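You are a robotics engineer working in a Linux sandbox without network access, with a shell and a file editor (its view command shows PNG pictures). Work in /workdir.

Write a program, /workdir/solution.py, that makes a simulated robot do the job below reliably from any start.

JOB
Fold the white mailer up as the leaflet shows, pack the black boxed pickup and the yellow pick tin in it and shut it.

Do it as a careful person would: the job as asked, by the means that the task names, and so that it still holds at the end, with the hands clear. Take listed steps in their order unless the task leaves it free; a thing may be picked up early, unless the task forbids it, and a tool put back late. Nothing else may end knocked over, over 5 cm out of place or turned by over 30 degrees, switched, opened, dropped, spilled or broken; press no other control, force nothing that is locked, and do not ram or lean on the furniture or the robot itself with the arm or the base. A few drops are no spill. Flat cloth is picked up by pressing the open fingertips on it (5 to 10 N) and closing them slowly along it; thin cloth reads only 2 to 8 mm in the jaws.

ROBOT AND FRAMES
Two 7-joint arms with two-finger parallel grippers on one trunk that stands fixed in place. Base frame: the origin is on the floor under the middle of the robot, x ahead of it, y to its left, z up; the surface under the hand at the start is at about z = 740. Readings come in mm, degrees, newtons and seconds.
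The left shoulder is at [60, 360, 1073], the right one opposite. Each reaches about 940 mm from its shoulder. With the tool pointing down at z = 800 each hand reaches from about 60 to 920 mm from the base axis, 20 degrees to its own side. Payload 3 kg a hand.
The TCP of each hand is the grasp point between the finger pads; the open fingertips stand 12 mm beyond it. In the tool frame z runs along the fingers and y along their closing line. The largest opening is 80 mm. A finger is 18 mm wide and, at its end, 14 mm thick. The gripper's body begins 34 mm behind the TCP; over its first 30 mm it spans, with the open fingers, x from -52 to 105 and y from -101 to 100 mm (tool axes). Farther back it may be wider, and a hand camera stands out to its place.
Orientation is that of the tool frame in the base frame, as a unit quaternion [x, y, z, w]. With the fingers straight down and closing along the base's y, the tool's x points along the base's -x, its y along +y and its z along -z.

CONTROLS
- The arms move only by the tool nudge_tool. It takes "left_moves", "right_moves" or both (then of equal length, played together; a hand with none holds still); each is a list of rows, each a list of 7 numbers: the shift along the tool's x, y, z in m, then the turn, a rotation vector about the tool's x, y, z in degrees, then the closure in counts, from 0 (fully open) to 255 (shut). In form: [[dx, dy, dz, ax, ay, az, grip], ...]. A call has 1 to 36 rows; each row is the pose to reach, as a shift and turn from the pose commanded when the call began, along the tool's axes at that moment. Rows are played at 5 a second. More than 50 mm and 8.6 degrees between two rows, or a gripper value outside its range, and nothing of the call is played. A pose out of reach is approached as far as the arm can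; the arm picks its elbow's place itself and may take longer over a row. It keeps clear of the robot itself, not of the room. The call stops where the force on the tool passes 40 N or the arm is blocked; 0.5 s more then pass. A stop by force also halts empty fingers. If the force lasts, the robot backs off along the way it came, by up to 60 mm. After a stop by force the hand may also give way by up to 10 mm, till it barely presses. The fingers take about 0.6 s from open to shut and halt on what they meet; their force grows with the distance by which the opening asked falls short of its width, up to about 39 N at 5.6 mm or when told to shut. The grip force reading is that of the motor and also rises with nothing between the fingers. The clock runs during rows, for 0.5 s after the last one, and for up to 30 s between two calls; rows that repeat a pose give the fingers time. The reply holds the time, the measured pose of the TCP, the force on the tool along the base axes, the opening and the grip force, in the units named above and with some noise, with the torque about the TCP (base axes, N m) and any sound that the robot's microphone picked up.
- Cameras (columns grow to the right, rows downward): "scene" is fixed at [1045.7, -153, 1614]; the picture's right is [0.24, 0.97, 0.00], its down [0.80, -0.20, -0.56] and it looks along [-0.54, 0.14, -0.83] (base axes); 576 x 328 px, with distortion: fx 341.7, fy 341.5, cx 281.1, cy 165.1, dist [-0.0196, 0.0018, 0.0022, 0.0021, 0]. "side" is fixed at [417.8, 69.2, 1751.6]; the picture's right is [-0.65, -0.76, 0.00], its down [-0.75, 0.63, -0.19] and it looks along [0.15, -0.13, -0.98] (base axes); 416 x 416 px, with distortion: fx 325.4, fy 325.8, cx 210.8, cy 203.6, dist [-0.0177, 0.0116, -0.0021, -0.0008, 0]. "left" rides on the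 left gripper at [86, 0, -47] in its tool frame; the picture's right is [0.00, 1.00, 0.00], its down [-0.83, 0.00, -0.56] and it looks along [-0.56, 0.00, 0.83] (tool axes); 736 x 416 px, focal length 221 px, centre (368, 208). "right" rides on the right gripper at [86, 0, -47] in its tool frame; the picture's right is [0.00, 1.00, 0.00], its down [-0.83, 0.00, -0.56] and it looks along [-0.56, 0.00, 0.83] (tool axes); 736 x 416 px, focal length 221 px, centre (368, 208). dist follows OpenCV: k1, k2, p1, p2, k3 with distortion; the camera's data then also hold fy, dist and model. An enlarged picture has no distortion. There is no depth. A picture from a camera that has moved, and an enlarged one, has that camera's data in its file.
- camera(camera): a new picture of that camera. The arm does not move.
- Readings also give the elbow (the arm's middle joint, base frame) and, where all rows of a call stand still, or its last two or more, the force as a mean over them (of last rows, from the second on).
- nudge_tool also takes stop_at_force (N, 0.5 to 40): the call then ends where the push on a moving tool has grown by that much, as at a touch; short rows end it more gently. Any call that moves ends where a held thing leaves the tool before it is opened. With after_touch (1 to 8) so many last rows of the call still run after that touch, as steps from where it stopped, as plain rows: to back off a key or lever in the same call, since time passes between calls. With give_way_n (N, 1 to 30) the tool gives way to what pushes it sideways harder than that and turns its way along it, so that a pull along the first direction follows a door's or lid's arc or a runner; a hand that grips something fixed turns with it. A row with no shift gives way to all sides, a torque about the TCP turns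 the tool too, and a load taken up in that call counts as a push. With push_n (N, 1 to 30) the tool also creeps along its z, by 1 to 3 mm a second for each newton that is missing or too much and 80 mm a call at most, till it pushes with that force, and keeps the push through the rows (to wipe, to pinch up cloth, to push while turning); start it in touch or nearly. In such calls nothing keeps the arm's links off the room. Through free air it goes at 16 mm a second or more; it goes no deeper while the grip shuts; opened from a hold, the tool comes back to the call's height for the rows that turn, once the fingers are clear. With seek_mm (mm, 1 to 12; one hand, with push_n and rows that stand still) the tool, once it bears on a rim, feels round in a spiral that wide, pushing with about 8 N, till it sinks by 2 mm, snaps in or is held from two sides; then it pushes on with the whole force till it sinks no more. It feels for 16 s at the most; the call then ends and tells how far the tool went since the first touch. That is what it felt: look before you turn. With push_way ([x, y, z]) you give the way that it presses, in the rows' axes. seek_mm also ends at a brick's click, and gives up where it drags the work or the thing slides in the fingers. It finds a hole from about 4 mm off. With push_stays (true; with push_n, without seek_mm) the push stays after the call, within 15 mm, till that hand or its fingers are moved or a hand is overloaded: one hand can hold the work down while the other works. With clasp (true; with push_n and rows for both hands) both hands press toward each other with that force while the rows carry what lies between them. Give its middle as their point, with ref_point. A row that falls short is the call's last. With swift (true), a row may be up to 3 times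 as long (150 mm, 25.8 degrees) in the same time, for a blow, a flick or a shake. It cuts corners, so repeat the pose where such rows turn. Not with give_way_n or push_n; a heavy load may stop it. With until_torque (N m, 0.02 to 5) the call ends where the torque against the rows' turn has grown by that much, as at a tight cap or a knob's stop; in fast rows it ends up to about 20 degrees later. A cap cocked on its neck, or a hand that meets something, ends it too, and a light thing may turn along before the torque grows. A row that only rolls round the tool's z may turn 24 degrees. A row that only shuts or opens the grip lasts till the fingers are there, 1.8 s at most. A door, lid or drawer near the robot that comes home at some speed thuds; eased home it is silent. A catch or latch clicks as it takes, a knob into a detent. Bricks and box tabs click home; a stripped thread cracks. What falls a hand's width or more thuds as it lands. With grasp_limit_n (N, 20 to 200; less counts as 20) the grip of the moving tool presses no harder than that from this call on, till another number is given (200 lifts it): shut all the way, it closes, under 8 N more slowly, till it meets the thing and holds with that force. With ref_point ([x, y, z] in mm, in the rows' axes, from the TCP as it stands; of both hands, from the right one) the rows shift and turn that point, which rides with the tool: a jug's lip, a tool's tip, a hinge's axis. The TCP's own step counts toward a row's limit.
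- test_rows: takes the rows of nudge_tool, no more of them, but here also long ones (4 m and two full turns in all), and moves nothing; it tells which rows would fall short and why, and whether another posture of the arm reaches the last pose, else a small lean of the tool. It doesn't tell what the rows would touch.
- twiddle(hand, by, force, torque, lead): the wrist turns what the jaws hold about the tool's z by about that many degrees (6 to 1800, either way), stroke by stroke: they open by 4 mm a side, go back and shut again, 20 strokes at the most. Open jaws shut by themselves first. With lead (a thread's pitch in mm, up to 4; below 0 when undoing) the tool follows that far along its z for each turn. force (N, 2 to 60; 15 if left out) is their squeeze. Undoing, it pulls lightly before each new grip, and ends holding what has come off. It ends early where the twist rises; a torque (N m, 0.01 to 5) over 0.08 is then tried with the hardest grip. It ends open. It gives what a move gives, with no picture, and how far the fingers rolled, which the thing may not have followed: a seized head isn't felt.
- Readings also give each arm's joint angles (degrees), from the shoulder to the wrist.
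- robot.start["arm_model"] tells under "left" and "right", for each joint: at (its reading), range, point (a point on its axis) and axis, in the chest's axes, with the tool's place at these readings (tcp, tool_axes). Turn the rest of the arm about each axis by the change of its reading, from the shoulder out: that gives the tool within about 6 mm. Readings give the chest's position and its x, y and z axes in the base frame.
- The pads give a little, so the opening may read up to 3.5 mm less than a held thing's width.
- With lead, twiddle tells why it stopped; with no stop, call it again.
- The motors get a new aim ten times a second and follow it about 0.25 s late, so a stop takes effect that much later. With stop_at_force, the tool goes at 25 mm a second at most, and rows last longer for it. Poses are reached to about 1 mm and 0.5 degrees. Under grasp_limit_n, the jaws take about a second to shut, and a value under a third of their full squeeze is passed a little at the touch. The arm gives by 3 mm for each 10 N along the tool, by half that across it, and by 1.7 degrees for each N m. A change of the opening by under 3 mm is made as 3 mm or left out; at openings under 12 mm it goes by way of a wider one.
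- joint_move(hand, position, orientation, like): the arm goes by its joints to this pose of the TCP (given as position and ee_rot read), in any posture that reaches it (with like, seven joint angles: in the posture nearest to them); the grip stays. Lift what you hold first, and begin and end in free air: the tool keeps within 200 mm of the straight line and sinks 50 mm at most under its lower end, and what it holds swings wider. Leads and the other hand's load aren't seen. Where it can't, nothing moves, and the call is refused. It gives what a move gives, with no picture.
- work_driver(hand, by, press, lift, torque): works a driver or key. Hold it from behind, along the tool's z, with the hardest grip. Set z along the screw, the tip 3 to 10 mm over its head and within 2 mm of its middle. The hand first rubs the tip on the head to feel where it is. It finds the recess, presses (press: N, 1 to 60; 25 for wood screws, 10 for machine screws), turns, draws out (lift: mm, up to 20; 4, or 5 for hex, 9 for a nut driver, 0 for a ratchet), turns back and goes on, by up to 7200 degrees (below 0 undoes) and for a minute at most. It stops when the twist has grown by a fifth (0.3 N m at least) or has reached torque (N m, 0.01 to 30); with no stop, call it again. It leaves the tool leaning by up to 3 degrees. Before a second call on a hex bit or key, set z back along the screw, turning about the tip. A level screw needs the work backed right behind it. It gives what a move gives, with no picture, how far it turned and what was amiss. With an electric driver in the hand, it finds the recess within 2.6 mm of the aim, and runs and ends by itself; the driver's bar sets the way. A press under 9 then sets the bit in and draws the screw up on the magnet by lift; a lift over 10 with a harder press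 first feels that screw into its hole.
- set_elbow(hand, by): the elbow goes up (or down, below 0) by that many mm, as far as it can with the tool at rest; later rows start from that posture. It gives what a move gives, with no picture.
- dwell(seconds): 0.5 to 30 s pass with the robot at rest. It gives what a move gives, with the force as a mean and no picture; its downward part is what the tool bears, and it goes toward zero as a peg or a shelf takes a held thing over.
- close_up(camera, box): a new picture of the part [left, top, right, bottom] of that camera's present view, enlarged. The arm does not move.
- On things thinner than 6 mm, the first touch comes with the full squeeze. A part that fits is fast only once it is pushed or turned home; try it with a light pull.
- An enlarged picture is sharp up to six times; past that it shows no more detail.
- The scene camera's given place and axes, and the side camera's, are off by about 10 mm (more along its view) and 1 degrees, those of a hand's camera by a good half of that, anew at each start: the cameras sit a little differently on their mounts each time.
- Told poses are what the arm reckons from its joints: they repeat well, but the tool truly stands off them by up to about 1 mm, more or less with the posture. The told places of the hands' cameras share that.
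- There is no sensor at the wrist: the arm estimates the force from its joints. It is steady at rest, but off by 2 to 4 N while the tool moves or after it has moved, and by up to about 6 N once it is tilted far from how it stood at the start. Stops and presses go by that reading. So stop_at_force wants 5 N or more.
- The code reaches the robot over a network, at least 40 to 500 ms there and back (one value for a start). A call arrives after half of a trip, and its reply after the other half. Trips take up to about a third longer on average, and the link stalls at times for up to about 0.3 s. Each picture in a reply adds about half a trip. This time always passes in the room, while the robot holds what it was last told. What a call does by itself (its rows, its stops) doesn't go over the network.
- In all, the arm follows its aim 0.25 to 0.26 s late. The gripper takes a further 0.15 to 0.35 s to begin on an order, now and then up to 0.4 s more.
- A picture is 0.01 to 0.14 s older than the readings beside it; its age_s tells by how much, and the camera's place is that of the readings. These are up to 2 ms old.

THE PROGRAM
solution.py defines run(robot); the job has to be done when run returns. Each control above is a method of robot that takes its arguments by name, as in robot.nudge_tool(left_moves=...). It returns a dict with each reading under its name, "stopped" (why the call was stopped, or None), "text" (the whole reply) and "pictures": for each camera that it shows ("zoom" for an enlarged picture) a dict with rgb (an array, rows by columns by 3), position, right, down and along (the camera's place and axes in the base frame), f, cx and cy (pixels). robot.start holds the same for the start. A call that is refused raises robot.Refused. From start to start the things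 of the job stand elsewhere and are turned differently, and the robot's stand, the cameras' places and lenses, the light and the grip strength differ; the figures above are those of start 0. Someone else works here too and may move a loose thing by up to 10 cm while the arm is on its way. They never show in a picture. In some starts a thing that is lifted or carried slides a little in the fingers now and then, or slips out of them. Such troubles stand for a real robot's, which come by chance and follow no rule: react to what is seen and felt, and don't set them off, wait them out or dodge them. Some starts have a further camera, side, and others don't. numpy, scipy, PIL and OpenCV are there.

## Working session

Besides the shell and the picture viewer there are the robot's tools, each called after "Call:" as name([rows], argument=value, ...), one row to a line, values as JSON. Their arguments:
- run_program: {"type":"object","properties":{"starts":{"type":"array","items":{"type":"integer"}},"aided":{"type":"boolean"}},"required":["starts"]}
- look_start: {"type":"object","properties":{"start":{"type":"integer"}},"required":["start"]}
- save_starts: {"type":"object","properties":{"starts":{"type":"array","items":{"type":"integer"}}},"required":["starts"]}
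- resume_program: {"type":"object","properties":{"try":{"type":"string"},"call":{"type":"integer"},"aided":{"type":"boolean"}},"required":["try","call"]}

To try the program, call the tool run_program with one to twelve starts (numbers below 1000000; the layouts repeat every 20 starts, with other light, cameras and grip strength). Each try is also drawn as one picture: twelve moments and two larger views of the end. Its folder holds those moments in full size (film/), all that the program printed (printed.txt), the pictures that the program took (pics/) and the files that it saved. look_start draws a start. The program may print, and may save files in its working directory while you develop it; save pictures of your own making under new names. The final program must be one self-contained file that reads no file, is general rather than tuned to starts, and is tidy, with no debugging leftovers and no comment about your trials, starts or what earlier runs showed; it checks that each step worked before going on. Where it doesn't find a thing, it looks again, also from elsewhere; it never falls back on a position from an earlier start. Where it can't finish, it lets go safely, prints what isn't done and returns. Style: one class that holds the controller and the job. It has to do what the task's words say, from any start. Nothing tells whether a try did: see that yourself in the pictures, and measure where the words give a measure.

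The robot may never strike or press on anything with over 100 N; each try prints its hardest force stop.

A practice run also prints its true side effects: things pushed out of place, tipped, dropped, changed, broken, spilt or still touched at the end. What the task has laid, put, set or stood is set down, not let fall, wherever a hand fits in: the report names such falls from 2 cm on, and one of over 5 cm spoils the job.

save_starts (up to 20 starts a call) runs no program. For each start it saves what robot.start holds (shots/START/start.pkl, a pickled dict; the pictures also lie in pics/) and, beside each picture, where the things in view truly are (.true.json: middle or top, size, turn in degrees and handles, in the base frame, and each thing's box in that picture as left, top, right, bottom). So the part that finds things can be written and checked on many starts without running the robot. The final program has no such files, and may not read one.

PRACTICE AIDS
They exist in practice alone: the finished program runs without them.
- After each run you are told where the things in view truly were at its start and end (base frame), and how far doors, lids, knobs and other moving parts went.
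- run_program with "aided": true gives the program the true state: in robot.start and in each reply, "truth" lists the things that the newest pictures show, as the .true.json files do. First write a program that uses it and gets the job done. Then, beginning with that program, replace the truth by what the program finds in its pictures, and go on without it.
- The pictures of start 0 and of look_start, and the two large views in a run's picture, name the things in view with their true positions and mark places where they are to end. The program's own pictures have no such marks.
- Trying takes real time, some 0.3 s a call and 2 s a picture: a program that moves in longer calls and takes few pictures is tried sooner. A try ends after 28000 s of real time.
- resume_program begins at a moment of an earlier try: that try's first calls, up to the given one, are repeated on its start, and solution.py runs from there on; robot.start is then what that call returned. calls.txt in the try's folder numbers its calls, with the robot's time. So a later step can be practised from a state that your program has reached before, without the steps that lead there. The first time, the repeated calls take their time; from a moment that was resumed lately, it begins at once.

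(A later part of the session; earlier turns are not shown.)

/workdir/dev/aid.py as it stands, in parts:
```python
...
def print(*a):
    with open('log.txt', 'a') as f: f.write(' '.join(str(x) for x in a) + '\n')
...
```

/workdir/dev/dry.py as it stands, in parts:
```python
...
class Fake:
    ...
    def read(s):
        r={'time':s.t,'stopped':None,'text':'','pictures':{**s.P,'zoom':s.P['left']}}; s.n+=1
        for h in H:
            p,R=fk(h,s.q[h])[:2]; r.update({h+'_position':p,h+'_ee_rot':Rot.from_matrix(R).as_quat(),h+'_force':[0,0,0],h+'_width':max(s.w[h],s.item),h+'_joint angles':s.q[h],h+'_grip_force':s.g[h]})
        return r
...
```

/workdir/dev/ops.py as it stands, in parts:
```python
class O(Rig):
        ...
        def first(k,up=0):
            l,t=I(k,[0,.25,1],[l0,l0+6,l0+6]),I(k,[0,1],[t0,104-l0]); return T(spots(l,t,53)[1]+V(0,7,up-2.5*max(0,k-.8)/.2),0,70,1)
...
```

Call:
run_program(starts=[1,4,9,13], aided=true)

```text
start 1: the program ran to its end; ended at 229 s after 103 calls; force stops 5, the hardest at 59 N; side effects: none; picture: runs/091_start1/film.png
truly, at the start (base frame, mm): white mailer middle [405.0, 94.0, 741.0], turned -86.0 degrees; black boxed pickup middle [483.0, 349.0, 749.0], turned -71.0 degrees; white mailer inside top [409.0, 94.0, 743.0], turned -86.0 degrees; yellow pick tin middle [458.0, -303.0, 748.0], turned -120.0 degrees; white mailer right back ear middle [494.0, -9.0, 741.0], turned to 0.0 degrees (shut 90.0, open 0.0); white mailer left inner wall middle [393.0, 276.0, 741.0], turned to 0.0 degrees (shut 90.0, open 0.0); white mailer right lid wing middle [577.0, 6.0, 741.0], turned to 0.0 degrees (shut 90.0, open 0.0); white mailer left back ear middle [480.0, 207.0, 741.0], turned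 to 0.0 degrees (shut 90.0, open 0.0); white mailer right inner wall middle [417.0, -89.0, 741.0], turned to 0.0 degrees (shut 90.0, open 0.0); white mailer left wall top middle [395.0, 244.0, 741.0], turned to 0.0 degrees (shut 90.0, open 0.0); white mailer right wall top middle [415.0, -57.0, 741.0], turned to 0.0 degrees (shut 90.0, open 0.0); white mailer left outer wall middle [397.0, 211.0, 741.0], turned to -0.0 degrees (shut 90.0, open 0.0); white mailer right outer wall middle [413.0, -24.0, 741.0], turned to -0.0 degrees (shut 90.0, open 0.0); white mailer left lid wing middle [564.0, 203.0, 741.0], turned to 0.0 degrees (shut 90.0, open 0.0); white mailer back wall middle [488.0, 99.0, 741.0], turned to -0.0 degrees (shut 90.0, open 0.0); white mailer left front ear middle [316.0, 196.0, 741.0], turned to -0.0 degrees (shut 90.0, open 0.0)
truly, at the end (base frame, mm): white mailer middle [375.0, 13.0, 742.0], turned -89.0 degrees; black boxed pickup middle [483.0, 349.0, 749.0], turned -71.0 degrees; white mailer inside top [379.0, 13.0, 743.0], turned -89.0 degrees; yellow pick tin middle [458.0, -303.0, 748.0], turned -120.0 degrees; white mailer right inner wall middle [377.0, -170.0, 742.0], turned to 0.0 degrees (shut 90.0, open 0.0); white mailer right wall top middle [377.0, -138.0, 742.0], turned to -0.0 degrees (shut 90.0, open 0.0); white mailer left inner wall middle [373.0, 196.0, 742.0], turned to 0.1 degrees (shut 90.0, open 0.0); white mailer right outer wall middle [377.0, -105.0, 742.0], turned to -0.0 degrees (shut 90.0, open 0.0); white mailer left wall top middle [373.0, 163.0, 742.0], turned to -0.1 degrees (shut 90.0, open 0.0); white mailer right back ear middle [459.0, -95.0, 742.0], turned to 0.0 degrees (shut 90.0, open 0.0); white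 mailer left outer wall middle [374.0, 131.0, 742.0], turned to 0.0 degrees (shut 90.0, open 0.0); white mailer left back ear middle [456.0, 122.0, 742.0], turned to 0.0 degrees (shut 90.0, open 0.0); white mailer right front ear middle [294.0, -97.0, 742.0], turned to 0.0 degrees (shut 90.0, open 0.0); white mailer right lid wing middle [542.0, -84.0, 742.0], turned to 0.0 degrees (shut 90.0, open 0.0); white mailer left front ear middle [292.0, 120.0, 742.0], turned to 0.0 degrees (shut 90.0, open 0.0); white mailer left lid wing middle [540.0, 113.0, 742.0], turned to 0.0 degrees (shut 90.0, open 0.0)
truly, parts that move: white mailer right back ear turns from 90 (shut) to 0 (open) degrees: 0 at the start, 0 to 0 on the way, 0 at the end; white mailer left inner wall turns from 90 (shut) to 0 (open) degrees: 0 at the start, 0 to 0.2 on the way, 0.1 at the end; white mailer right lid wing turns from 90 (shut) to 0 (open) degrees: 0 at the start, 0 to 0 on the way, 0 at the end; white mailer left back ear turns from 90 (shut) to 0 (open) degrees: 0 at the start, 0 to 0 on the way, 0 at the end; white mailer right inner wall turns from 90 (shut) to 0 (open) degrees: 0 at the start, 0 to 0.1 on the way, 0 at the end; white mailer left wall top turns from 90 (shut) to 0 (open) degrees: 0 at the start, -0.2 to 0 on the way, -0.1 at the end; white mailer right wall top turns from 90 (shut) to 0 (open) degrees: 0 at the start, -0.1 to 0 on the way, -0 at the end; white mailer left outer wall turns from 90 (shut) to 0 (open) degrees: -0 at the start, -0 to -0 on the way, 0 at the end

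start 4: the program ran to its end; ended at 214 s after 90 calls; force stops 0; side effects: none; picture: runs/091_start4/film.png
truly, at the start (base frame, mm): white mailer middle [379.0, 7.0, 741.0], turned -36.0 degrees; black boxed pickup middle [352.0, 351.0, 749.0], turned 10.0 degrees; white mailer inside top [381.0, 10.0, 743.0], turned -36.0 degrees; yellow pick tin middle [411.0, -299.0, 748.0], turned -122.0 degrees; white mailer tuck flap middle [522.0, 204.0, 741.0], turned to -0.0 degrees (shut 90.0, open 0.0); white mailer lid middle [476.0, 141.0, 741.0], turned to -0.0 degrees (shut 90.0, open 0.0); white mailer left lid wing middle [397.0, 199.0, 741.0], turned to 0.0 degrees (shut 90.0, open 0.0); white mailer right lid wing middle [556.0, 83.0, 741.0], turned to 0.0 degrees (shut 90.0, open 0.0); white mailer right inner wall middle [527.0, -101.0, 741.0], turned to 0.0 degrees (shut 90.0, open 0.0); white mailer back wall middle [428.0, 74.0, 741.0], turned to -0.0 degrees (shut 90.0, open 0.0); mailer leaflet middle [739.0, -20.0, 873.0], turned -97.0 degrees; white mailer left back ear middle [339.0, 137.0, 741.0], turned to 0.0 degrees (shut 90.0, open 0.0); white mailer right wall top middle [501.0, -82.0, 741.0], turned to 0.0 degrees (shut 90.0, open 0.0); white mailer right back ear middle [515.0, 9.0, 741.0], turned to 0.0 degrees (shut 90.0, open 0.0); white mailer right front ear middle [418.0, -124.0, 741.0], turned to -0.0 degrees (shut 90.0, open 0.0); green t-shirt middle [866.0, -347.0, 774.0], its own corners (two of the hem, then the upper outer ends) [[797.0, -347.0, 742.0], [854.0, -348.0, 741.0], [894.0, -441.0, 741.0], [807.0, -265.0, 745.0]], the middle of its top edge [957.0, -353.0, 741.0], 21% lying open
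truly, at the end (base frame, mm): white mailer middle [273.0, -21.0, 742.0], turned -90.0 degrees; black boxed pickup middle [352.0, 351.0, 749.0], turned 10.0 degrees; white mailer inside top [277.0, -21.0, 743.0], turned -90.0 degrees; yellow pick tin middle [411.0, -299.0, 748.0], turned -122.0 degrees; white mailer left wall top middle [272.0, 130.0, 742.0], turned to -0.0 degrees (shut 90.0, open 0.0); white mailer left inner wall middle [271.0, 162.0, 742.0], turned to 0.0 degrees (shut 90.0, open 0.0); white mailer left outer wall middle [272.0, 97.0, 742.0], turned to 0.0 degrees (shut 90.0, open 0.0); white mailer left front ear middle [190.0, 87.0, 742.0], turned to 0.0 degrees (shut 90.0, open 0.0); white mailer left back ear middle [354.0, 88.0, 742.0], turned to 0.0 degrees (shut 90.0, open 0.0); white mailer left lid wing middle [438.0, 79.0, 742.0], turned to 0.0 degrees (shut 90.0, open 0.0); white mailer front wall middle [190.0, -22.0, 742.0], turned to 0.0 degrees (shut 90.0, open 0.0); white mailer back wall middle [357.0, -20.0, 742.0], turned to -0.0 degrees (shut 90.0, open 0.0); white mailer lid middle [438.0, -20.0, 741.0], turned to 0.0 degrees (shut 90.0, open 0.0); white mailer right outer wall middle [274.0, -139.0, 742.0], turned to 0.0 degrees (shut 90.0, open 0.0); white mailer right front ear middle [192.0, -130.0, 742.0], turned to 0.0 degrees (shut 90.0, open 0.0); white mailer right back ear middle [356.0, -129.0, 742.0], turned to 0.0 degrees (shut 90.0, open 0.0)
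truly, parts that move: white mailer tuck flap turns from 90 (shut) to 0 (open) degrees: -0 at the start, -0 to 36 on the way, 18.2 at the end; white mailer lid turns from 90 (shut) to 0 (open) degrees: -0 at the start, -0.2 to -0 on the way, 0 at the end; white mailer left lid wing turns from 90 (shut) to 0 (open) degrees: 0 at the start, 0 to 0 on the way, 0 at the end; white mailer right lid wing turns from 90 (shut) to 0 (open) degrees: 0 at the start, 0 to 0 on the way, 0 at the end; white mailer right inner wall turns from 90 (shut) to 0 (open) degrees: 0 at the start, 0 to 0.1 on the way, 0 at the end; white mailer back wall turns from 90 (shut) to 0 (open) degrees: -0 at the start, -0 to -0 on the way, -0 at the end; white mailer left back ear turns from 90 (shut) to 0 (open) degrees: 0 at the start, 0 to 0 on the way, 0 at the end; white mailer right wall top turns from 90 (shut) to 0 (open) degrees: 0 at the start, 0 to 0 on the way, -0 at the end

start 9: the program ran to its end; ended at 1428 s after 515 calls; force stops 4, the hardest at 55 N; side effects: none; picture: runs/091_start9/film.png
truly, at the start (base frame, mm): white mailer middle [553.0, 79.0, 741.0], turned -104.0 degrees; black boxed pickup middle [640.0, 369.0, 749.0], turned 36.0 degrees; white mailer inside top [557.0, 78.0, 743.0], turned -104.0 degrees; yellow pick tin middle [644.0, -305.0, 748.0], turned -75.0 degrees; white mailer left front ear middle [500.0, 205.0, 741.0], turned to -0.0 degrees (shut 90.0, open 0.0); white mailer left inner wall middle [597.0, 257.0, 741.0], turned to 0.0 degrees (shut 90.0, open 0.0); white mailer left wall top middle [589.0, 226.0, 741.0], turned to 0.0 degrees (shut 90.0, open 0.0); white mailer left outer wall middle [581.0, 194.0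, 741.0], turned to -0.0 degrees (shut 90.0, open 0.0); white mailer front wall middle [472.0, 99.0, 741.0], turned to 0.0 degrees (shut 90.0, open 0.0); white mailer left back ear middle [659.0, 165.0, 741.0], turned to 0.0 degrees (shut 90.0, open 0.0); white mailer right lid wing middle [690.0, -57.0, 741.0], turned to 0.0 degrees (shut 90.0, open 0.0); white mailer right back ear middle [606.0, -46.0, 741.0], turned to 0.0 degrees (shut 90.0, open 0.0); white mailer right inner wall middle [508.0, -98.0, 741.0], turned to 0.0 degrees (shut 90.0, open 0.0); white mailer right wall top middle [516.0, -67.0, 741.0], turned to 0.0 degrees (shut 90.0, open 0.0); white mailer right front ear middle [447.0, -6.0, 741.0], turned to -0.0 degrees (shut 90.0, open 0.0); white mailer back wall middle [634.0, 59.0, 741.0], turned to -0.0 degrees (shut 90.0, open 0.0)
truly, at the end (base frame, mm): white mailer middle [478.0, -85.0, 741.0], turned -86.0 degrees; black boxed pickup middle [640.0, 369.0, 749.0], turned 36.0 degrees; white mailer inside top [482.0, -85.0, 743.0], turned -86.0 degrees; yellow pick tin middle [644.0, -305.0, 748.0], turned -75.0 degrees; white mailer right lid wing middle [544.0, -180.0, 853.0], turned to 0.7 degrees (shut 90.0, open 0.0); white mailer left lid wing middle [530.0, 17.0, 853.0], turned to -0.3 degrees (shut 90.0, open 0.0); white mailer tuck flap middle [530.0, -82.0, 930.0], turned to 20.0 degrees (shut 90.0, open 0.0); white mailer lid middle [537.0, -81.0, 853.0], turned to 3.2 degrees (shut 90.0, open 0.0); white mailer right back ear middle [516.0, -171.0, 771.0], turned to 83.2 degrees (shut 90.0, open 0.0); white mailer right inner wall middle [491.0, -268.0, 747.0], turned to 12.4 degrees (shut 90.0, open 0.0); white mailer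 left back ear middle [504.0, 6.0, 771.0], turned to 79.6 degrees (shut 90.0, open 0.0); white mailer left inner wall middle [465.0, 96.0, 749.0], turned to 14.6 degrees (shut 90.0, open 0.0); white mailer right wall top middle [488.0, -236.0, 742.0], turned to -1.3 degrees (shut 90.0, open 0.0); white mailer left wall top middle [467.0, 65.0, 742.0], turned to 0.4 degrees (shut 90.0, open 0.0); white mailer right outer wall middle [486.0, -203.0, 742.0], turned to 0.1 degrees (shut 90.0, open 0.0); white mailer left outer wall middle [470.0, 32.0, 742.0], turned to 0.0 degrees (shut 90.0, open 0.0)
truly, parts that move: white mailer left front ear turns from 90 (shut) to 0 (open) degrees: -0 at the start, -0 to 0.8 on the way, 0.7 at the end; white mailer left inner wall turns from 90 (shut) to 0 (open) degrees: 0 at the start, 0 to 41 on the way, 14.6 at the end; white mailer left wall top turns from 90 (shut) to 0 (open) degrees: 0 at the start, -5.5 to 4.6 on the way, 0.4 at the end; white mailer left outer wall turns from 90 (shut) to 0 (open) degrees: -0 at the start, -2.2 to 1.3 on the way, 0 at the end; white mailer front wall turns from 90 (shut) to 0 (open) degrees: 0 at the start, -30.3 to 0 on the way, -12.8 at the end; white mailer left back ear turns from 90 (shut) to 0 (open) degrees: 0 at the start, -19.4 to 142.9 on the way, 79.6 at the end; white mailer right lid wing turns from 90 (shut) to 0 (open) degrees: 0 at the start, -1.5 to 0.8 on the way, 0.7 at the end; white mailer right back ear turns from 90 (shut) to 0 (open) degrees: 0 at the start, -19.4 to 143.1 on the way, 83.2 at the end

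start 13: the program ran to its end; ended at 473 s after 205 calls; force stops 0; side effects: none; picture: runs/091_start13/film.png
truly, at the start (base frame, mm): white mailer middle [387.0, -48.0, 741.0], turned -63.0 degrees; black boxed pickup middle [454.0, 294.0, 749.0], turned -133.0 degrees; white mailer inside top [390.0, -46.0, 743.0], turned -63.0 degrees; yellow pick tin middle [404.0, -318.0, 748.0], turned -84.0 degrees; white mailer right inner wall middle [469.0, -212.0, 741.0], turned to 0.0 degrees (shut 90.0, open 0.0); white mailer right wall top middle [454.0, -183.0, 741.0], turned to 0.0 degrees (shut 90.0, open 0.0); white mailer tuck flap middle [605.0, 61.0, 741.0], turned to -0.0 degrees (shut 90.0, open 0.0); white mailer right outer wall middle [440.0, -154.0, 741.0], turned to -0.0 degrees (shut 90.0, open 0.0); white mailer left lid wing middle [491.0, 114.0, 741.0], turned to 0.0 degrees (shut 90.0, open 0.0); white mailer right front ear middle [362.0, -182.0, 741.0], turned to -0.0 degrees (shut 90.0, open 0.0); white mailer right back ear middle [509.0, -109.0, 741.0], turned to 0.0 degrees (shut 90.0, open 0.0); white mailer lid middle [535.0, 26.0, 741.0], turned to -0.0 degrees (shut 90.0, open 0.0); mailer leaflet middle [803.0, -56.0, 873.0], turned -90.0 degrees; white mailer left back ear middle [412.0, 86.0, 741.0], turned to 0.0 degrees (shut 90.0, open 0.0); napkin middle [932.0, 362.0, 758.0], its own corners [[956.0, 471.0, 741.0], [912.0, 389.0, 742.0], [896.0, 230.0, 741.0], [984.0, 339.0, 741.0]], 26% lying open; white mailer right lid wing middle [579.0, -62.0, 741.0], turned to 0.0 degrees (shut 90.0, open 0.0)
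truly, at the end (base frame, mm): white mailer middle [332.0, -26.0, 742.0], turned -90.0 degrees; black boxed pickup middle [454.0, 294.0, 749.0], turned -133.0 degrees; white mailer inside top [336.0, -26.0, 743.0], turned -90.0 degrees; yellow pick tin middle [404.0, -318.0, 748.0], turned -84.0 degrees; white mailer left inner wall middle [331.0, 156.0, 752.0], turned to 19.8 degrees (shut 90.0, open 0.0); white mailer right inner wall middle [333.0, -209.0, 742.0], turned to 0.0 degrees (shut 90.0, open 0.0); white mailer right wall top middle [332.0, -176.0, 742.0], turned to -0.0 degrees (shut 90.0, open 0.0); white mailer left wall top middle [331.0, 125.0, 742.0], turned to 1.3 degrees (shut 90.0, open 0.0); white mailer right outer wall middle [332.0, -144.0, 742.0], turned to 0.0 degrees (shut 90.0, open 0.0); white mailer left outer wall middle [331.0, 92.0, 742.0], turned to 0.1 degrees (shut 90.0, open 0.0); white mailer right back ear middle [414.0, -134.0, 742.0], turned to 0.0 degrees (shut 90.0, open 0.0); white mailer left back ear middle [413.0, 84.0, 742.0], turned to 0.0 degrees (shut 90.0, open 0.0); white mailer right front ear middle [250.0, -135.0, 742.0], turned to 0.0 degrees (shut 90.0, open 0.0); white mailer left front ear middle [249.0, 83.0, 742.0], turned to 0.0 degrees (shut 90.0, open 0.0); white mailer right lid wing middle [498.0, -123.0, 742.0], turned to 0.0 degrees (shut 90.0, open 0.0); white mailer left lid wing middle [497.0, 74.0, 742.0], turned to 0.0 degrees (shut 90.0, open 0.0)
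truly, parts that move: white mailer right inner wall turns from 90 (shut) to 0 (open) degrees: 0 at the start, 0 to 0 on the way, 0 at the end; white mailer right wall top turns from 90 (shut) to 0 (open) degrees: 0 at the start, 0 to 0 on the way, -0 at the end; white mailer tuck flap turns from 90 (shut) to 0 (open) degrees: -0 at the start, -0 to 48.2 on the way, 25.4 at the end; white mailer right outer wall turns from 90 (shut) to 0 (open) degrees: -0 at the start, -0 to -0 on the way, 0 at the end; white mailer left lid wing turns from 90 (shut) to 0 (open) degrees: 0 at the start, 0 to 0 on the way, 0 at the end; white mailer right front ear turns from 90 (shut) to 0 (open) degrees: -0 at the start, -0 to -0 on the way, 0 at the end; white mailer right back ear turns from 90 (shut) to 0 (open) degrees: 0 at the start, 0 to 0 on the way, 0 at the end; white mailer lid turns from 90 (shut) to 0 (open) degrees: -0 at the start, -0 to -0 on the way, -0 at the end
```

```bash
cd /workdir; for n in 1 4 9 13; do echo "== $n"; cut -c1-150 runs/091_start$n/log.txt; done
```

```text
== 1
  > 405,94,-86 
  > 405,94,-86 
#19 slide [359.4 -20. ]
  STOP stopped in row 9 (left hand): the force on the tool passed its limit at 51 N (th
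Interrupted: stopped in row 9 (left hand): the force on the tool passed its limit at 51 N (the readings are from after the stop); the commanded pose i
  > 395,64,-87 
#62 slide [359.4 -20. ]
  STOP stopped in row 5 (left hand): the force on the tool passed its limit at 45 N (th
Interrupted: stopped in row 5 (left hand): the force on the tool passed its limit at 45 N (the readings are from after the stop); the commanded pose i
  > 390,51,-88 
#104 slide [359.4 -20. ]
  STOP stopped in row 6 (left hand): the force on the tool passed its limit at 59 N (th
Interrupted: stopped in row 6 (left hand): the force on the tool passed its limit at 59 N (the readings are from after the stop); the commanded pose i
  > 384,37,-88 
#146 slide [359.4 -20. ]
  STOP stopped in row 3 (left hand): the force on the tool passed its limit at 43 N (th
Interrupted: stopped in row 3 (left hand): the force on the tool passed its limit at 43 N (the readings are from after the stop); the commanded pose i
  > 383,33,-89 
#187 slide [359.4 -20. ]
  STOP stopped in row 7 (left hand): the force on the tool passed its limit at 40 N (th
Interrupted: stopped in row 7 (left hand): the force on the tool passed its limit at 40 N (the readings are from after the stop); the commanded pose i
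  > 375,13,-89 
Not done: the blank is not in a place to work on it.
END 228 s cpu 5
== 4
  > 379,7,-36 
  > 379,7,-36 
#18 slide [275.1 -20. ]
  > 285,-22,-85 
#71 slide [275.1 -20. ]
  > 277,-21,-89 
#123 curl tuck flap
  > 276,-21,-89 TF=14
#164 curl tuck flap
  > 273,-21,-90 TF=20
#204 curl left inner wall
Interrupted: a pose was out of reach
Not done: the hands would meet.
The hands are not clear: the hands would meet.
END 214 s cpu 9
== 9
  > 553,79,-104 
  > 553,79,-104 
#21 slide [492.7 -60. ]
  > 500,-51,-90 
#70 slide [492.7 -60. ]
  > 494,-60,-90 
#115 curl tuck flap
  > 495,-59,-90 TF=14
#159 curl tuck flap
  > 491,-59,-90 TF=20
#205 curl left inner wall
  > 491,-61,-90 LIW=13
#249 curl left inner wall
  > 490,-61,-90 LIW=21
#296 curl right inner wall
  > 490,-58,-90 RIW=12
#340 curl right inner wall
  > 489,-56,-90 RIW=20
#388 crease_front_wall
  > 481,-57,-90 FW=20
#456 fold_back_wall
  > 481,-57,-90 BW=86 lid=5 LBE=-8 LIW=11 RBE=-8
#557 slide [480.7 -40. ]
  > 481,-42,-90 RIW=15
#603 fold_front_wall
  > 480,-42,-90 FW=87
#669 fold_ear right back
  > 480,-43,-90 RBE=84
#725 fold_ear right front
  STOP stopped in row 3 (left hand): the force on the tool passed its limit at 49 N (th
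  > 480,-43,-90 RFE=86
#786 fold_ear left back
  > 480,-42,-90 LBE=84 RIW=12
#842 fold_ear left front
  STOP stopped in row 4 (right hand): the force on the tool passed its limit at 40 N (t
  > 480,-42,-90 LFE=86
#904 roll_wall left
    latch w9 g0 F-2 [-85.4  -3.3  21.8] 1 0 14
    latch w21 g0 F-4 [-84.9  -2.9  13.1] 1 0 14
    latch w21 g0 F-0 [-85.3  -2.6   4.8] 1 0 14
    latch w10 g2 F4 [-85.1  -3.2   3.6] -0 0 14
    latch w10 g1 F20 [-85.1  -3.2   3.5] -0 0 14
    latch w22 g0 F4 [-83.6  -2.9   3.7] -0 0 14
    latch w22 g0 F22 [-83.6  -2.9   3.5] -0 0 14
    latch w10 g2 F7 [-84.1  -2.9   3.7] -0 0 14
    latch w10 g1 F23 [-84.   -2.9   3.6] -0 0 14
    latch w21 g0 F6 [-83.6  -3.    3.7] -0 0 14
    latch w21 g0 F26 [-83.7  -3.    3.5] -0 0 14
    latch w9 g2 F9 [-84.2  -2.9   3.7] 0 0 14
    latch w9 g2 F27 [-84.2  -2.8   3.5] 0 0 14
    latch w22 g0 F7 [-84.2  -3.    3.6] -0 0 14
    latch w22 g0 F31 [-84.1  -3.    3.4] -0 0 14
    latch w10 g2 F11 [-85.6  -2.6   3.8] -0 0 14
    latch w10 g2 F31 [-85.4  -2.6   3.6] -0 0 14
    latch w21 g0 F9 [-86.   -2.8   3.8] -0 0 14
    latch w21 g0 F9 [-86.   -2.7   3.8] -0 0 14
    latch w21 g0 F27 [-86.   -2.7   3.6] -0 0 14
    latch w22 g0 F-2 [-86.   -3.2  79.9] -0 0 14
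  STOP stopped in row 3 (right hand): the force on the tool passed its limit at 55 N (t
  > 481,-46,-87 LIW=14
#1035 roll_wall left
    latch w9 g0 F-3 [-85.4  -3.3  21.9] 1 0 14
    latch w22 g0 F-2 [-85.3  -2.8  13.4] 1 0 14
    latch w22 g0 F-2 [-85.2  -3.4   5.3] 1 0 14
    latch w9 g1 F3 [-86.2  -2.6   3.6] -0 0 14
    latch w9 g0 F21 [-85.8  -2.5   3.5] -0 0 14
    latch w21 g0 F6 [-85.1  -3.1   3.8] -0 0 14
    latch w21 g0 F23 [-85.1  -3.1   3.6] -0 0 14
    latch w10 g4 F9 [-85.   -2.9   3.7] -0 0 14
    latch w10 g4 F24 [-84.9  -2.9   3.6] -0 0 14
    latch w22 g0 F7 [-85.3  -3.    3.8] -0 0 14
    latch w22 g0 F28 [-85.1  -3.    3.6] -0 0 14
    latch w9 g2 F10 [-85.   -3.    3.7] -0 0 14
    latch w9 g2 F27 [-85.   -3.    3.6] -0 0 14
    latch w22 g0 F8 [-84.7  -3.    3.8] -0 0 14
    latch w22 g0 F30 [-84.7  -3.    3.6] -0 0 14
    latch w10 g4 F9 [-85.   -3.    3.7] -0 0 14
    latch w10 g4 F30 [-85.   -2.9   3.6] -0 0 14
    latch w21 g0 F7 [-84.8  -3.    3.7] -0 0 14
    latch w21 g0 F7 [-84.8  -3.    3.7] -0 0 14
    latch w21 g0 F25 [-84.8  -3.    3.6] -0 0 14
    latch w22 g0 F-2 [-85.5  -3.   79.8] -0 0 14
  > 479,-60,-87 LBE=75
#1165 roll_wall left
    latch w8 g0 F-2 [-85.6  -2.8  20.8] 1 0 15
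    latch w21 g0 F-3 [-85.5  -2.8  12.5] 1 0 15
    latch w21 g0 F0 [-85.4  -2.9   4.3] 1 0 15
    latch w8 g2 F6 [-86.   -2.8   3.6] -0 0 15
    latch w8 g2 F22 [-86.   -2.8   3.5] -0 0 15
    latch w22 g0 F5 [-86.2  -2.5   3.6] -0 0 15
    latch w22 g0 F23 [-86.2  -2.5   3.5] -0 0 15
    latch w8 g1 F8 [-86.3  -2.4   3.6] -0 0 15
    latch w8 g1 F23 [-86.3  -2.4   3.4] -0 0 15
    latch w21 g0 F6 [-86.2  -3.    3.6] -0 0 15
    latch w21 g0 F26 [-86.   -3.    3.4] -0 0 15
    latch w9 g2 F9 [-86.3  -3.    3.5] -0 0 15
    latch w9 g2 F26 [-86.1  -2.9   3.4] -0 0 15
    latch w22 g0 F7 [-85.5  -3.    3.6] -0 0 15
    latch w22 g0 F30 [-85.5  -3.    3.4] -0 0 15
    latch w10 g3 F11 [-85.9  -2.9   3.5] -0 0 15
    latch w10 g2 F31 [-85.9  -2.7   3.4] -0 0 15
    latch w21 g0 F8 [-85.5  -2.9   3.5] -0 0 15
    latch w21 g0 F8 [-85.5  -2.9   3.5] -0 0 15
    latch w21 g0 F26 [-85.5  -2.9   3.4] -0 0 15
    latch w22 g0 F-2 [-86.1  -3.2  79.6] -0 0 15
  STOP stopped in row 4 (right hand): the force on the tool passed its limit at 48 N (t
  > 479,-76,-87 LBE=72
#1296 roll_wall left
    latch w8 g0 F-3 [-85.   -2.5  22.1] 1 0 15
    latch w22 g0 F-2 [-84.8  -2.5  13.9] 1 0 15
    latch w22 g0 F-1 [-84.9  -2.7   5.2] 1 0 15
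    latch w9 g2 F2 [-84.9  -2.9   3.7] -0 0 15
    latch w7 g0 F19 [-84.4  -2.6   3.6] -0 0 15
    latch w22 g0 F5 [-84.3  -3.    3.7] -0 0 15
    latch w22 g0 F22 [-84.3  -3.    3.5] -0 0 15
    latch w10 g2 F8 [-84.4  -3.1   3.7] -0 0 15
    latch w10 g2 F23 [-84.4  -3.1   3.6] -0 0 15
    latch w21 g0 F4 [-84.1  -3.2   3.8] -0 0 15
    latch w21 g0 F25 [-84.1  -3.2   3.6] -0 0 15
    latch w9 g2 F9 [-84.9  -2.5   3.6] -0 0 15
    latch w9 g3 F26 [-84.9  -2.4   3.4] -0 0 15
    latch w22 g0 F5 [-85.5  -2.4   3.6] -0 0 15
    latch w22 g0 F27 [-85.5  -2.4   3.4] -0 0 15
    latch w10 g2 F8 [-85.5  -2.5   3.6] -0 0 15
    latch w10 g3 F28 [-85.4  -2.5   3.4] -0 0 15
    latch w22 g0 F6 [-85.   -3.    3.5] -0 0 15
    latch w22 g0 F6 [-85.   -3.    3.5] -0 0 15
    latch w22 g0 F23 [-84.9  -2.9   3.4] -0 0 15
    latch w23 g0 F-3 [-85.2  -3.4  80.6] -0 0 15
  > 478,-85,-86 LBE=80
Not done: the left side wall is not latched.
END 1427 s cpu 13
== 13
  > 387,-48,-63 
  > 387,-48,-63 
#18 slide [333.5 -20. ]
  > 340,-24,-87 
#67 slide [333.5 -20. ]
  > 336,-22,-89 
#114 curl tuck flap
  > 335,-22,-89 TF=14
#160 curl tuck flap
  > 332,-22,-89 TF=20
#203 curl left inner wall
  > 331,-24,-89 LIW=13
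#248 curl left inner wall
  > 332,-26,-90 LIW=20
#296 curl right inner wall
Interrupted: a pose was out of reach
  > 332,-26,-90 
#316 curl right inner wall
Interrupted: a pose was out of reach
  > 332,-26,-90 
#335 curl right inner wall
Interrupted: a pose was out of reach
  > 332,-26,-90 
#355 curl right inner wall
Interrupted: a pose was out of reach
  > 332,-26,-90 
#374 curl right inner wall
Interrupted: a pose was out of reach
  > 332,-26,-90 
#394 curl right inner wall
Interrupted: a pose was out of reach
  > 332,-26,-90 
#414 curl right inner wall
Interrupted: a pose was out of reach
  > 332,-26,-90 
#434 curl right inner wall
Interrupted: a pose was out of reach
  > 332,-26,-90 
#454 curl right inner wall
Interrupted: a pose was out of reach
  > 332,-26,-90 
Not done: the right inner wall does not rise from the table.
END 473 s cpu 22
```

```bash
cd /workdir; ls runs/091_start1 | head -20; sed -n 1,40p runs/091_start1/calls.txt | cut -c1-220; echo; tail -12 runs/091_start4/calls.txt | cut -c1-300; head -c 1500 runs/091_start4/printed.txt
```

```text
calls.txt
film
film.png
log.txt
look001.pkl
look002.pkl
look003.pkl
look004.pkl
look005.pkl
look006.pkl
look007.pkl
look008.pkl
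look009.pkl
pics
printed.txt
solution.py
1 2.9 s joint_move
2 4.0 s dwell
3 7.0 s joint_move
4 8.2 s dwell
5 8.3 s camera
6 8.5 s camera
7 12.8 s joint_move
8 14.0 s dwell
9 17.6 s joint_move
10 18.7 s dwell
11 18.9 s close_up
12 19.1 s close_up
13 19.3 s camera
14 23.9 s joint_move
15 27.7 s nudge_tool
16 29.8 s nudge_tool
17 34.2 s joint_move
18 38.5 s nudge_tool
19 40.6 s nudge_tool
20 42.9 s nudge_tool
21 44.5 s nudge_tool
22 47.5 s nudge_tool
23 49.2 s nudge_tool
24 51.6 s nudge_tool
25 55.3 s joint_move
26 56.4 s dwell
27 60.5 s joint_move
28 61.7 s dwell
29 61.8 s close_up
30 62.1 s close_up
31 62.4 s camera
32 66.5 s joint_move
33 69.8 s nudge_tool
34 72.0 s nudge_tool
35 76.7 s joint_move
36 80.4 s nudge_tool
37 82.7 s nudge_tool
38 84.2 s nudge_tool
39 85.9 s nudge_tool
40 88.6 s nudge_tool

79 186.7 s nudge_tool
80 192.5 s dwell
81 194.3 s nudge_tool
82 197.4 s nudge_tool
83 200.4 s nudge_tool
84 203.3 s joint_move
85 204.4 s dwell
86 204.5 s close_up
87 204.6 s close_up
88 204.7 s camera
89 211.0 s joint_move
90 214.2 s nudge_tool
```

```bash
cd /workdir; cat dev/ops.py | cut -c1-260 | sed -n 1,271p | grep -n -A22 -E "def (drag|hold_fw|pinch|unhold|let_go|roll|hold_wall|release)" | head -150
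```

```text
11:    def drag(s,way,n=8):
12-        "slide the blank through poses (middle, turn), a hand on each side flap"
13-        P={}
14-        for h in H:
15-            g=SIDE[h]; ways=[(h,[(c+Rb@V(170*g,0,TH+11.6+8*(i==0)),Rb@aim(x),255) for i,(c,Rb) in enumerate(way)]) for x in(V(g,0),V(0,1),V(0,-1))]
16-            P[h]=ways[s.choose(ways)][1]
17-            s.mv(h,[(P[h][0][0]-10*UP,*P[h][0][1:])],step=1.4,stop_at_force=5)
18-            dz=(s.pose(h)[0][2]-P[h][1][0][2])*UP; P[h]=[(p+dz,R,g) for p,R,g in P[h][1:]+P[h][-1:]]
19-        s.play(**P,step=6,astep=3,push_n=n)
20-        s.c,s.Rb=way[-1]; s.log('drag',h)
21-        s.play(**{h:[(s.cmd[h][0]+14*UP,None)]*3 for h in H},step=5)
22-        for h in H: s.cmd[h]=s.pose(h); s.park(h)
23-    def square(s,dx=0):
24-        X=cloud({}); yaw0=np.degrees(np.arctan2(s.Rb[1,0],s.Rb[0,0])); near=(X@s.Rb.T)[:,0].min()+s.c[0]; far=(X@s.Rb.T)[:,0].max()+s.c[0]; best=None
25-        for y in np.arange(-200,121,10.):
26-            for bend in(1,0.5,2):
27-                way=[]; gap=[]
28-                for t in np.linspace(0,1,7):
29-                    R=rot(UP,yaw0+(-90-yaw0)*t); Y=X@R.T
30-                    c=V(min(near+dx*t-Y[:,0].min(),far+max(dx,0)*t-Y[:,0].max()),s.c[1]+(y-s.c[1])*t**bend,740); way.append((c,R))
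31-                    gap.append(min([sdf(B,(Y+c-p)@Q).min() for p,Q,B in s.things()],default=99))
32-                mark=min(min(gap[1:])+30,gap[-1],60)-0.1*abs(y+20)-0.02*abs(y-s.c[1])-abs(bend-1)
33-                if best is None or mark>best[0]: best=(mark,way,gap)
--
185:    def rollpose(b,g):
186-        c='R' if g>0 else 'L'; rest=np.array([b.angle.get(c+k,0) for k in('OW','WT','IW')]); R=aim(V(0,-1)); sg=-g*np.sign(R[0,1]); L=np.array([59.3,7,56.4])
187-        def bends(a): return np.array([min(a,90),0,0])+np.r_[0,rest[1:]+np.array([8,7])*min(a/14,1)]*(1-max(a-90,0)/165)+np.array([0,90,90])*max(a-90,0)/165
188-        def at(a):
189-            t=np.cumsum(bends(a)); z=88+1.35j+(L*np.exp(1j*np.radians(t))).sum(); return V(g*z.real,-3,z.imag),t[-1]
190-        over=at(0)[0][2]-1.8
191-        def f(a,out=0):
192-            E,t=at(a); d=V(g*cos(t),0,sin(t)); n=V(-g*sin(t),0,cos(t)); o=I(t,[60,100,180,250],[over,20,24,14])
193-            pt=E-o*(UP if t<90 else d)-n*I(t,[60,90],[0,1.35])+V(g,0)*(out-I(E[2],[45,80],[2.3,0])*(t<90))
194-            width=I(a,[20,120],[12,80]); return b.W(pt+V(g,0)*6.75*I(t,[170,190],[1,-1]),R,V(0,sg*(width/2+6.75),11.6),counts(width))
195-        return f,lambda a:dict(zip((c+'OW',c+'WT',c+'IW'),bends(a))),V(0,sg*46.75,11.6)
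196:    def roll(b,hh):
197-        h=OTHER[hh]; g=SIDE[h]; b.look(); f,angles,off=b.rollpose(g); way=[f(0,8)]+[f(a) for a in(45,90,170,255)]
198-        b.clear('roll',f,[0,45,90,130,170,210,255],angles,angles(0))
199-        N=lambda u,v,w=75:b.W(V(g*u,v,w),aim(V(0,-1)),grip=counts(12))
200-        b.enter(h,[N(178,125)]+way,away=V(g*60,0)); b.mv(h,[N(178,72),N(178,72),N(178,95)],step=6); b.log('nudge',h)
201-        b.mv(h,[N(245,95),N(245,-3),way[0]]); b.mv(h,[f(0)]*3,step=2); b.log('in',h,off); a0=0
202-        for a in(14,90,170,210):
203-            b.mv(h,[f(x) for x in np.linspace(a0,a,(a-a0)//(1 if a<20 else 3)+1)[1:]]+[f(a)]); a0=a; b.log('roll%d'%a,h,off)
204-        R=b.Rb.T@f(0)[1]; u0=abs(b.loc(h)[0]); T=lambda width,w,u=85:b.W(V(g*u,-3,w),R,grip=counts(width))
205-        st=lambda t:b.log(t+' w%.1f g%.0f'%(b.last[h+'_width'],b.last[h+'_grip_force']),h); b.clicks=0
206-        b.mv(h,[T(w,z,I(w,[40,80],[85,u0])) for w,z in((70,32),(56,27),(44,24),(32,23),(20,23),(20,23),(20,23))]); st('close')
207-        z=lambda:b.loc(h)[2]*(not DRY)+22*DRY; b.soft=True
208-        for attempt in range(4):
209-            b.mv(h,[T(20,z()-8)]*3,step=1.5); st('down')
210-            if b.clicks>=2: break
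211-            b.mv(h,[T(20,z()-4)]+[T(8.5,z()-4)]*6+[T(8.5,z()-8)]*3,step=1.5); st('pinch')
212-            b.mv(h,[T(8.5,z()-3)]*2+[T(22,z()-3)]*4+[T(22,z()-9)]*3,step=1.5); st('press')
213-            if b.clicks>=2 or DRY: break
214-        b.soft=False
215-        b.mv(h,[T(22,18),T(22,80)],step=10); b.expect(**angles(255)); st('up'); b.park(h)
216:    def pinch(b,hh,u=68):
217-        g=-SIDE[hh]; b.look(); c='R' if g>0 else 'L'; R=aim(V(-g,0)); v=-54-40*cos(b.angle['FW']); T=lambda v,w,width:b.W(V(-u*g,v,w),R,grip=counts(width))
218-        b.enter(hh,[T(v,75,36),T(v,36,36)],partner=[[b.rollpose(g)[0](a) for a in(0,45,90,170,255)],[b.earpose(c+'FE')(a) for a in(0,45,90,145)]] if u>60 else [[b.wingpose(g)(a) for a in(0,90,145)]]); b.mv(hh,[T(v,36,36),T(-55,36,36),T(-55,36,36)],step=10)
219-        b.mv(hh,[T(-55,36,0)]*6); b.hold(hh,10); b.log('pinch %.1f'%b.last[hh+'_width'],hh); b.expect(FW=89)
220-    def unpinch(b,hh):
221-        b.mv(hh,[(*b.pose(hh),counts(30))]*5); b.mv(hh,[(b.pose(hh)[0]+45*UP,None)],step=10); b.cmd[hh]=b.pose(hh); b.held=set(); b.park(hh,away=V(0,-70))
222-    def shift(b,x):
223-        b.look(); b.drag([(b.c,b.Rb),(V(x,b.c[1],740),rot(UP,-90))])
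224-    def pack(b,h,name,width,height,at):
225-        t=b.T[name]; c=np.array([*t['centre'][:2],740.]); R0=lean(V(0,-1),8)@aim(V(0,-1)); ways=[]; shift=V(0,-8*(width<45)); off=V(0,0,11.6)
226-        put=lambda w,g:b.W(at+shift+w*UP,R0,off,g)
227-        for yaw in([t['yaw']-90,t['yaw']+90] if width<45 else [-90]):
228-            Q=rot(UP,yaw); R=Q@R0; T=lambda w,g:(c+Q@shift+w*UP-R@off,R,g); ways.append((h,[T(60,counts(width+26)),T(height-9,counts(width+26)),T(90,255),put(90,255),put(21.5,255)]))
229-        del b.T[name]; P=ways[b.choose(ways)][1]; b.mv(h,[P[1]]*2,step=10)
230-        b.mv(h,[(*P[1][:2],255)]*8,grasp_limit_n=20); print('grip',b.last[h+'_width'],b.last[h+'_grip_force'])
231-        front=b.W(V(at[0],-60,90),R0,off,255); side=b.W(V(SIDE[h]*200,-60,90),R0,off,255)
232-        b.mv(h,[P[2],side,front,put(80,255)],step=25); b.mv(h,[put(21.5,255)]*2,step=6); b.log('put',h)
233-        g=counts(b.last[h+'_width']+8); b.mv(h,[put(21.5,g)]*5,grasp_limit_n=200); b.mv(h,[put(80,g),(*front[:2],g)],step=15); b.park(h); b.look(); print(b.Rb.T@(b.T[name]['centre']-b.c),b.T[name]['yaw'],b.an()); b.packed=True
234-    def wingpose(b,g):
235-        key='RLW' if g>0 else 'LLW'; R=lean(V(g,0),70)@aim(V(g,0)); l0=b.angle.get('lid',0)
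236-        def f(a,out=0):
237-            M,t=frames({'BW':89,'lid':l0+I(a,[0,15,60,120],[0,7,4,-5]),key:a})[key]; d=M[:,2]; k=R.T@d
238-            return b.W(M@V(g*(77.4+I(a,[0,60,140],[38,38,44])),168)+t-d*(out+8.7*abs(k[0])+13.5*abs(k[1])),R,V(0,0,11.6),255)
```

```bash
cd /workdir; ls runs/091_start9/pics | wc -l; ls runs/091_start9/pics | sed -n '1,12p;200,215p'; ls runs/091_start9/film; grep -n -E " (9[0-5][0-9]|90[0-9])\.[0-9] s" runs/091_start9/calls.txt | head -30; du -sh runs; df -h /workdir | tail -1
```

```text
142
000_left.json
000_left.png
000_right.json
000_right.png
000_scene.json
000_scene.png
000_side.json
000_side.png
006_left.json
006_left.png
007_right.json
007_right.png
00_0s.png
01_49s.png
02_116s.png
03_179s.png
04_332s.png
05_489s.png
06_647s.png
07_766s.png
08_953s.png
09_1149s.png
10_1368s.png
11_1428s.png
327:327 903.0 s joint_move
328:328 904.2 s dwell
329:329 904.5 s close_up
330:330 904.8 s close_up
331:331 905.2 s camera
332:332 910.0 s joint_move
333:333 913.5 s nudge_tool
334:334 915.4 s nudge_tool
335:335 917.8 s nudge_tool
336:336 919.1 s nudge_tool
337:337 923.1 s joint_move
338:338 925.4 s nudge_tool
339:339 928.9 s nudge_tool
340:340 932.5 s nudge_tool
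341:341 934.4 s nudge_tool
342:342 942.4 s nudge_tool
343:343 950.3 s nudge_tool
344:344 953.0 s nudge_tool
345:345 955.5 s nudge_tool
346:346 957.8 s nudge_tool
565M	runs
/dev/vda        252G  2.0G   80G   3% /
```

View /workdir/runs/091_start9/film.png

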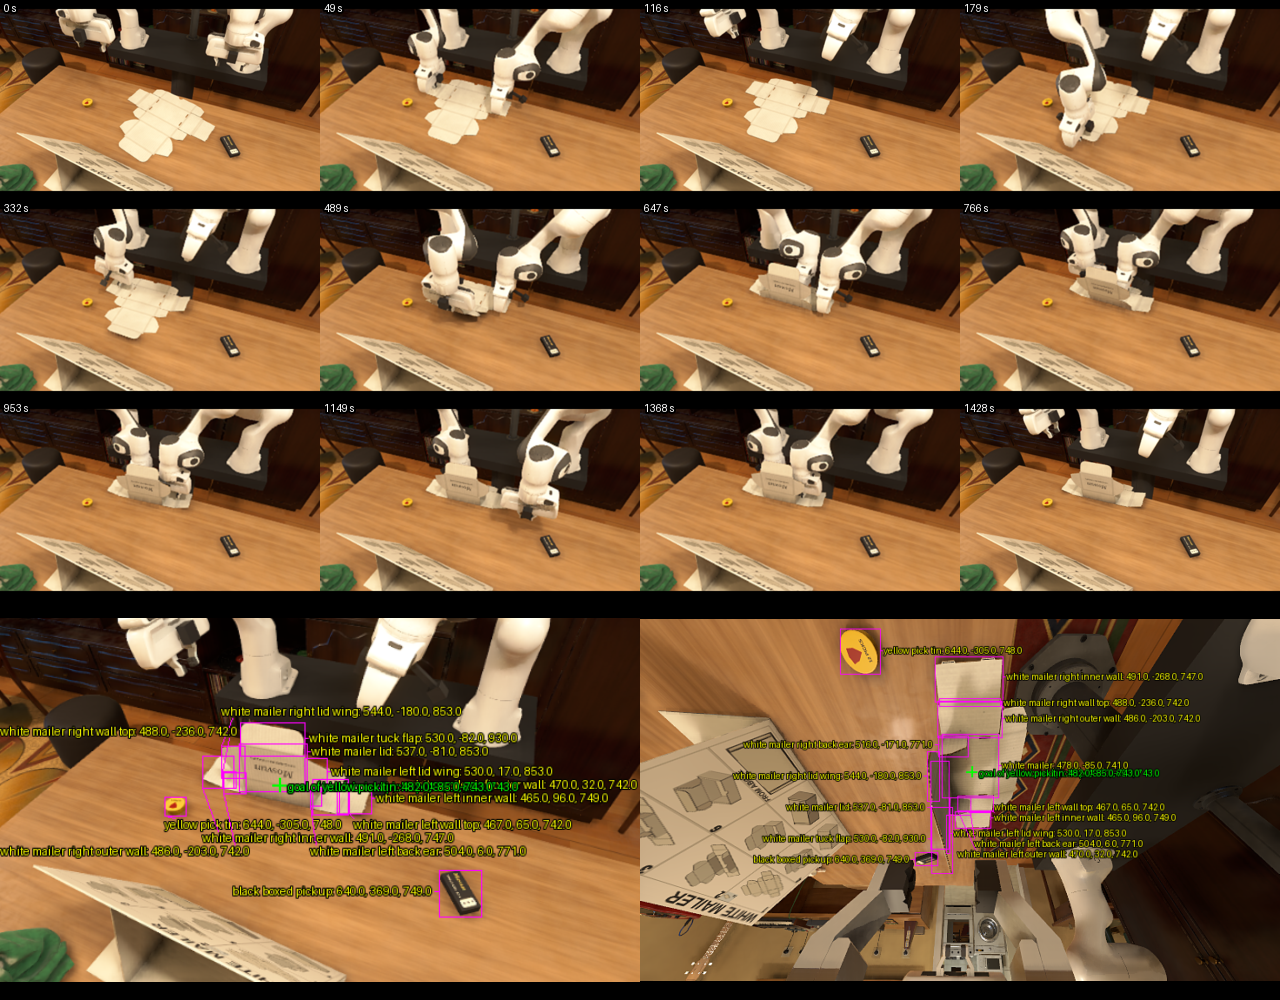

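```bash
cd /workdir
cat > dev/vl.py <<'E'
"helpers to load looks"
import sys,os,pickle,glob,numpy as np,cv2,time
os.chdir('/workdir'); np.set_printoptions(precision=1,suppress=True,linewidth=170)
G={}; exec(''.join(open(f'src/{n}.py').read() for n in 'a_geometry b_vision c_control d_look e_job'.split()),G); globals().update({k:v for k,v in G.items() if k[0]!='_'})
def load(f):
    d=pickle.load(open(f,'rb'))
    for v in d['views']: v['rgb']=cv2.imdecode(v['png'],1)
    return d
def sheet(ims,name,cols=2):
    ims=list(ims)+[ims[0]*0]*(-len(ims)%cols)
    cv2.imwrite(name,np.vstack([np.hstack(ims[i:i+cols]) for i in range(0,len(ims),cols)])[...,::-1])
E
python3 - <<'E'
exec(open('dev/vl.py').read())
F=sorted(glob.glob('runs/091_start9/look*.pkl')); print([(f[-7:-4],pickle.load(open(f,'rb'))['kind']) for f in F])
ims=[]
for f in (F[0],F[13],F[21]):
    d=load(f); ims+=[v['rgb'] for v in d['views'][:2]]; print([(v['f'],v['rgb'].shape) for v in d['views']])
sheet(ims,'/tmp/a.png')
E
```

```text
[('001', 'search'), ('002', 'fit'), ('003', 'fit'), ('004', 'items'), ('005', 'fit'), ('006', 'fit'), ('007', 'fit'), ('008', 'fit'), ('009', 'fit'), ('010', 'fit'), ('011', 'fit'), ('012', 'fit'), ('013', 'fit'), ('014', 'fit'), ('015', 'items'), ('016', 'fit'), ('017', 'fit'), ('018', 'fit'), ('019', 'fit'), ('020', 'fit'), ('021', 'fit'), ('022', 'fit'), ('023', 'fit'), ('024', 'fit'), ('025', 'fit')]
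[(221.4, (416, 736, 3)), (221.4, (416, 736, 3))]
[(343.7, (416, 736, 3)), (342.4, (416, 736, 3))]
[(332.5, (416, 736, 3)), (336.2, (416, 736, 3))]
```

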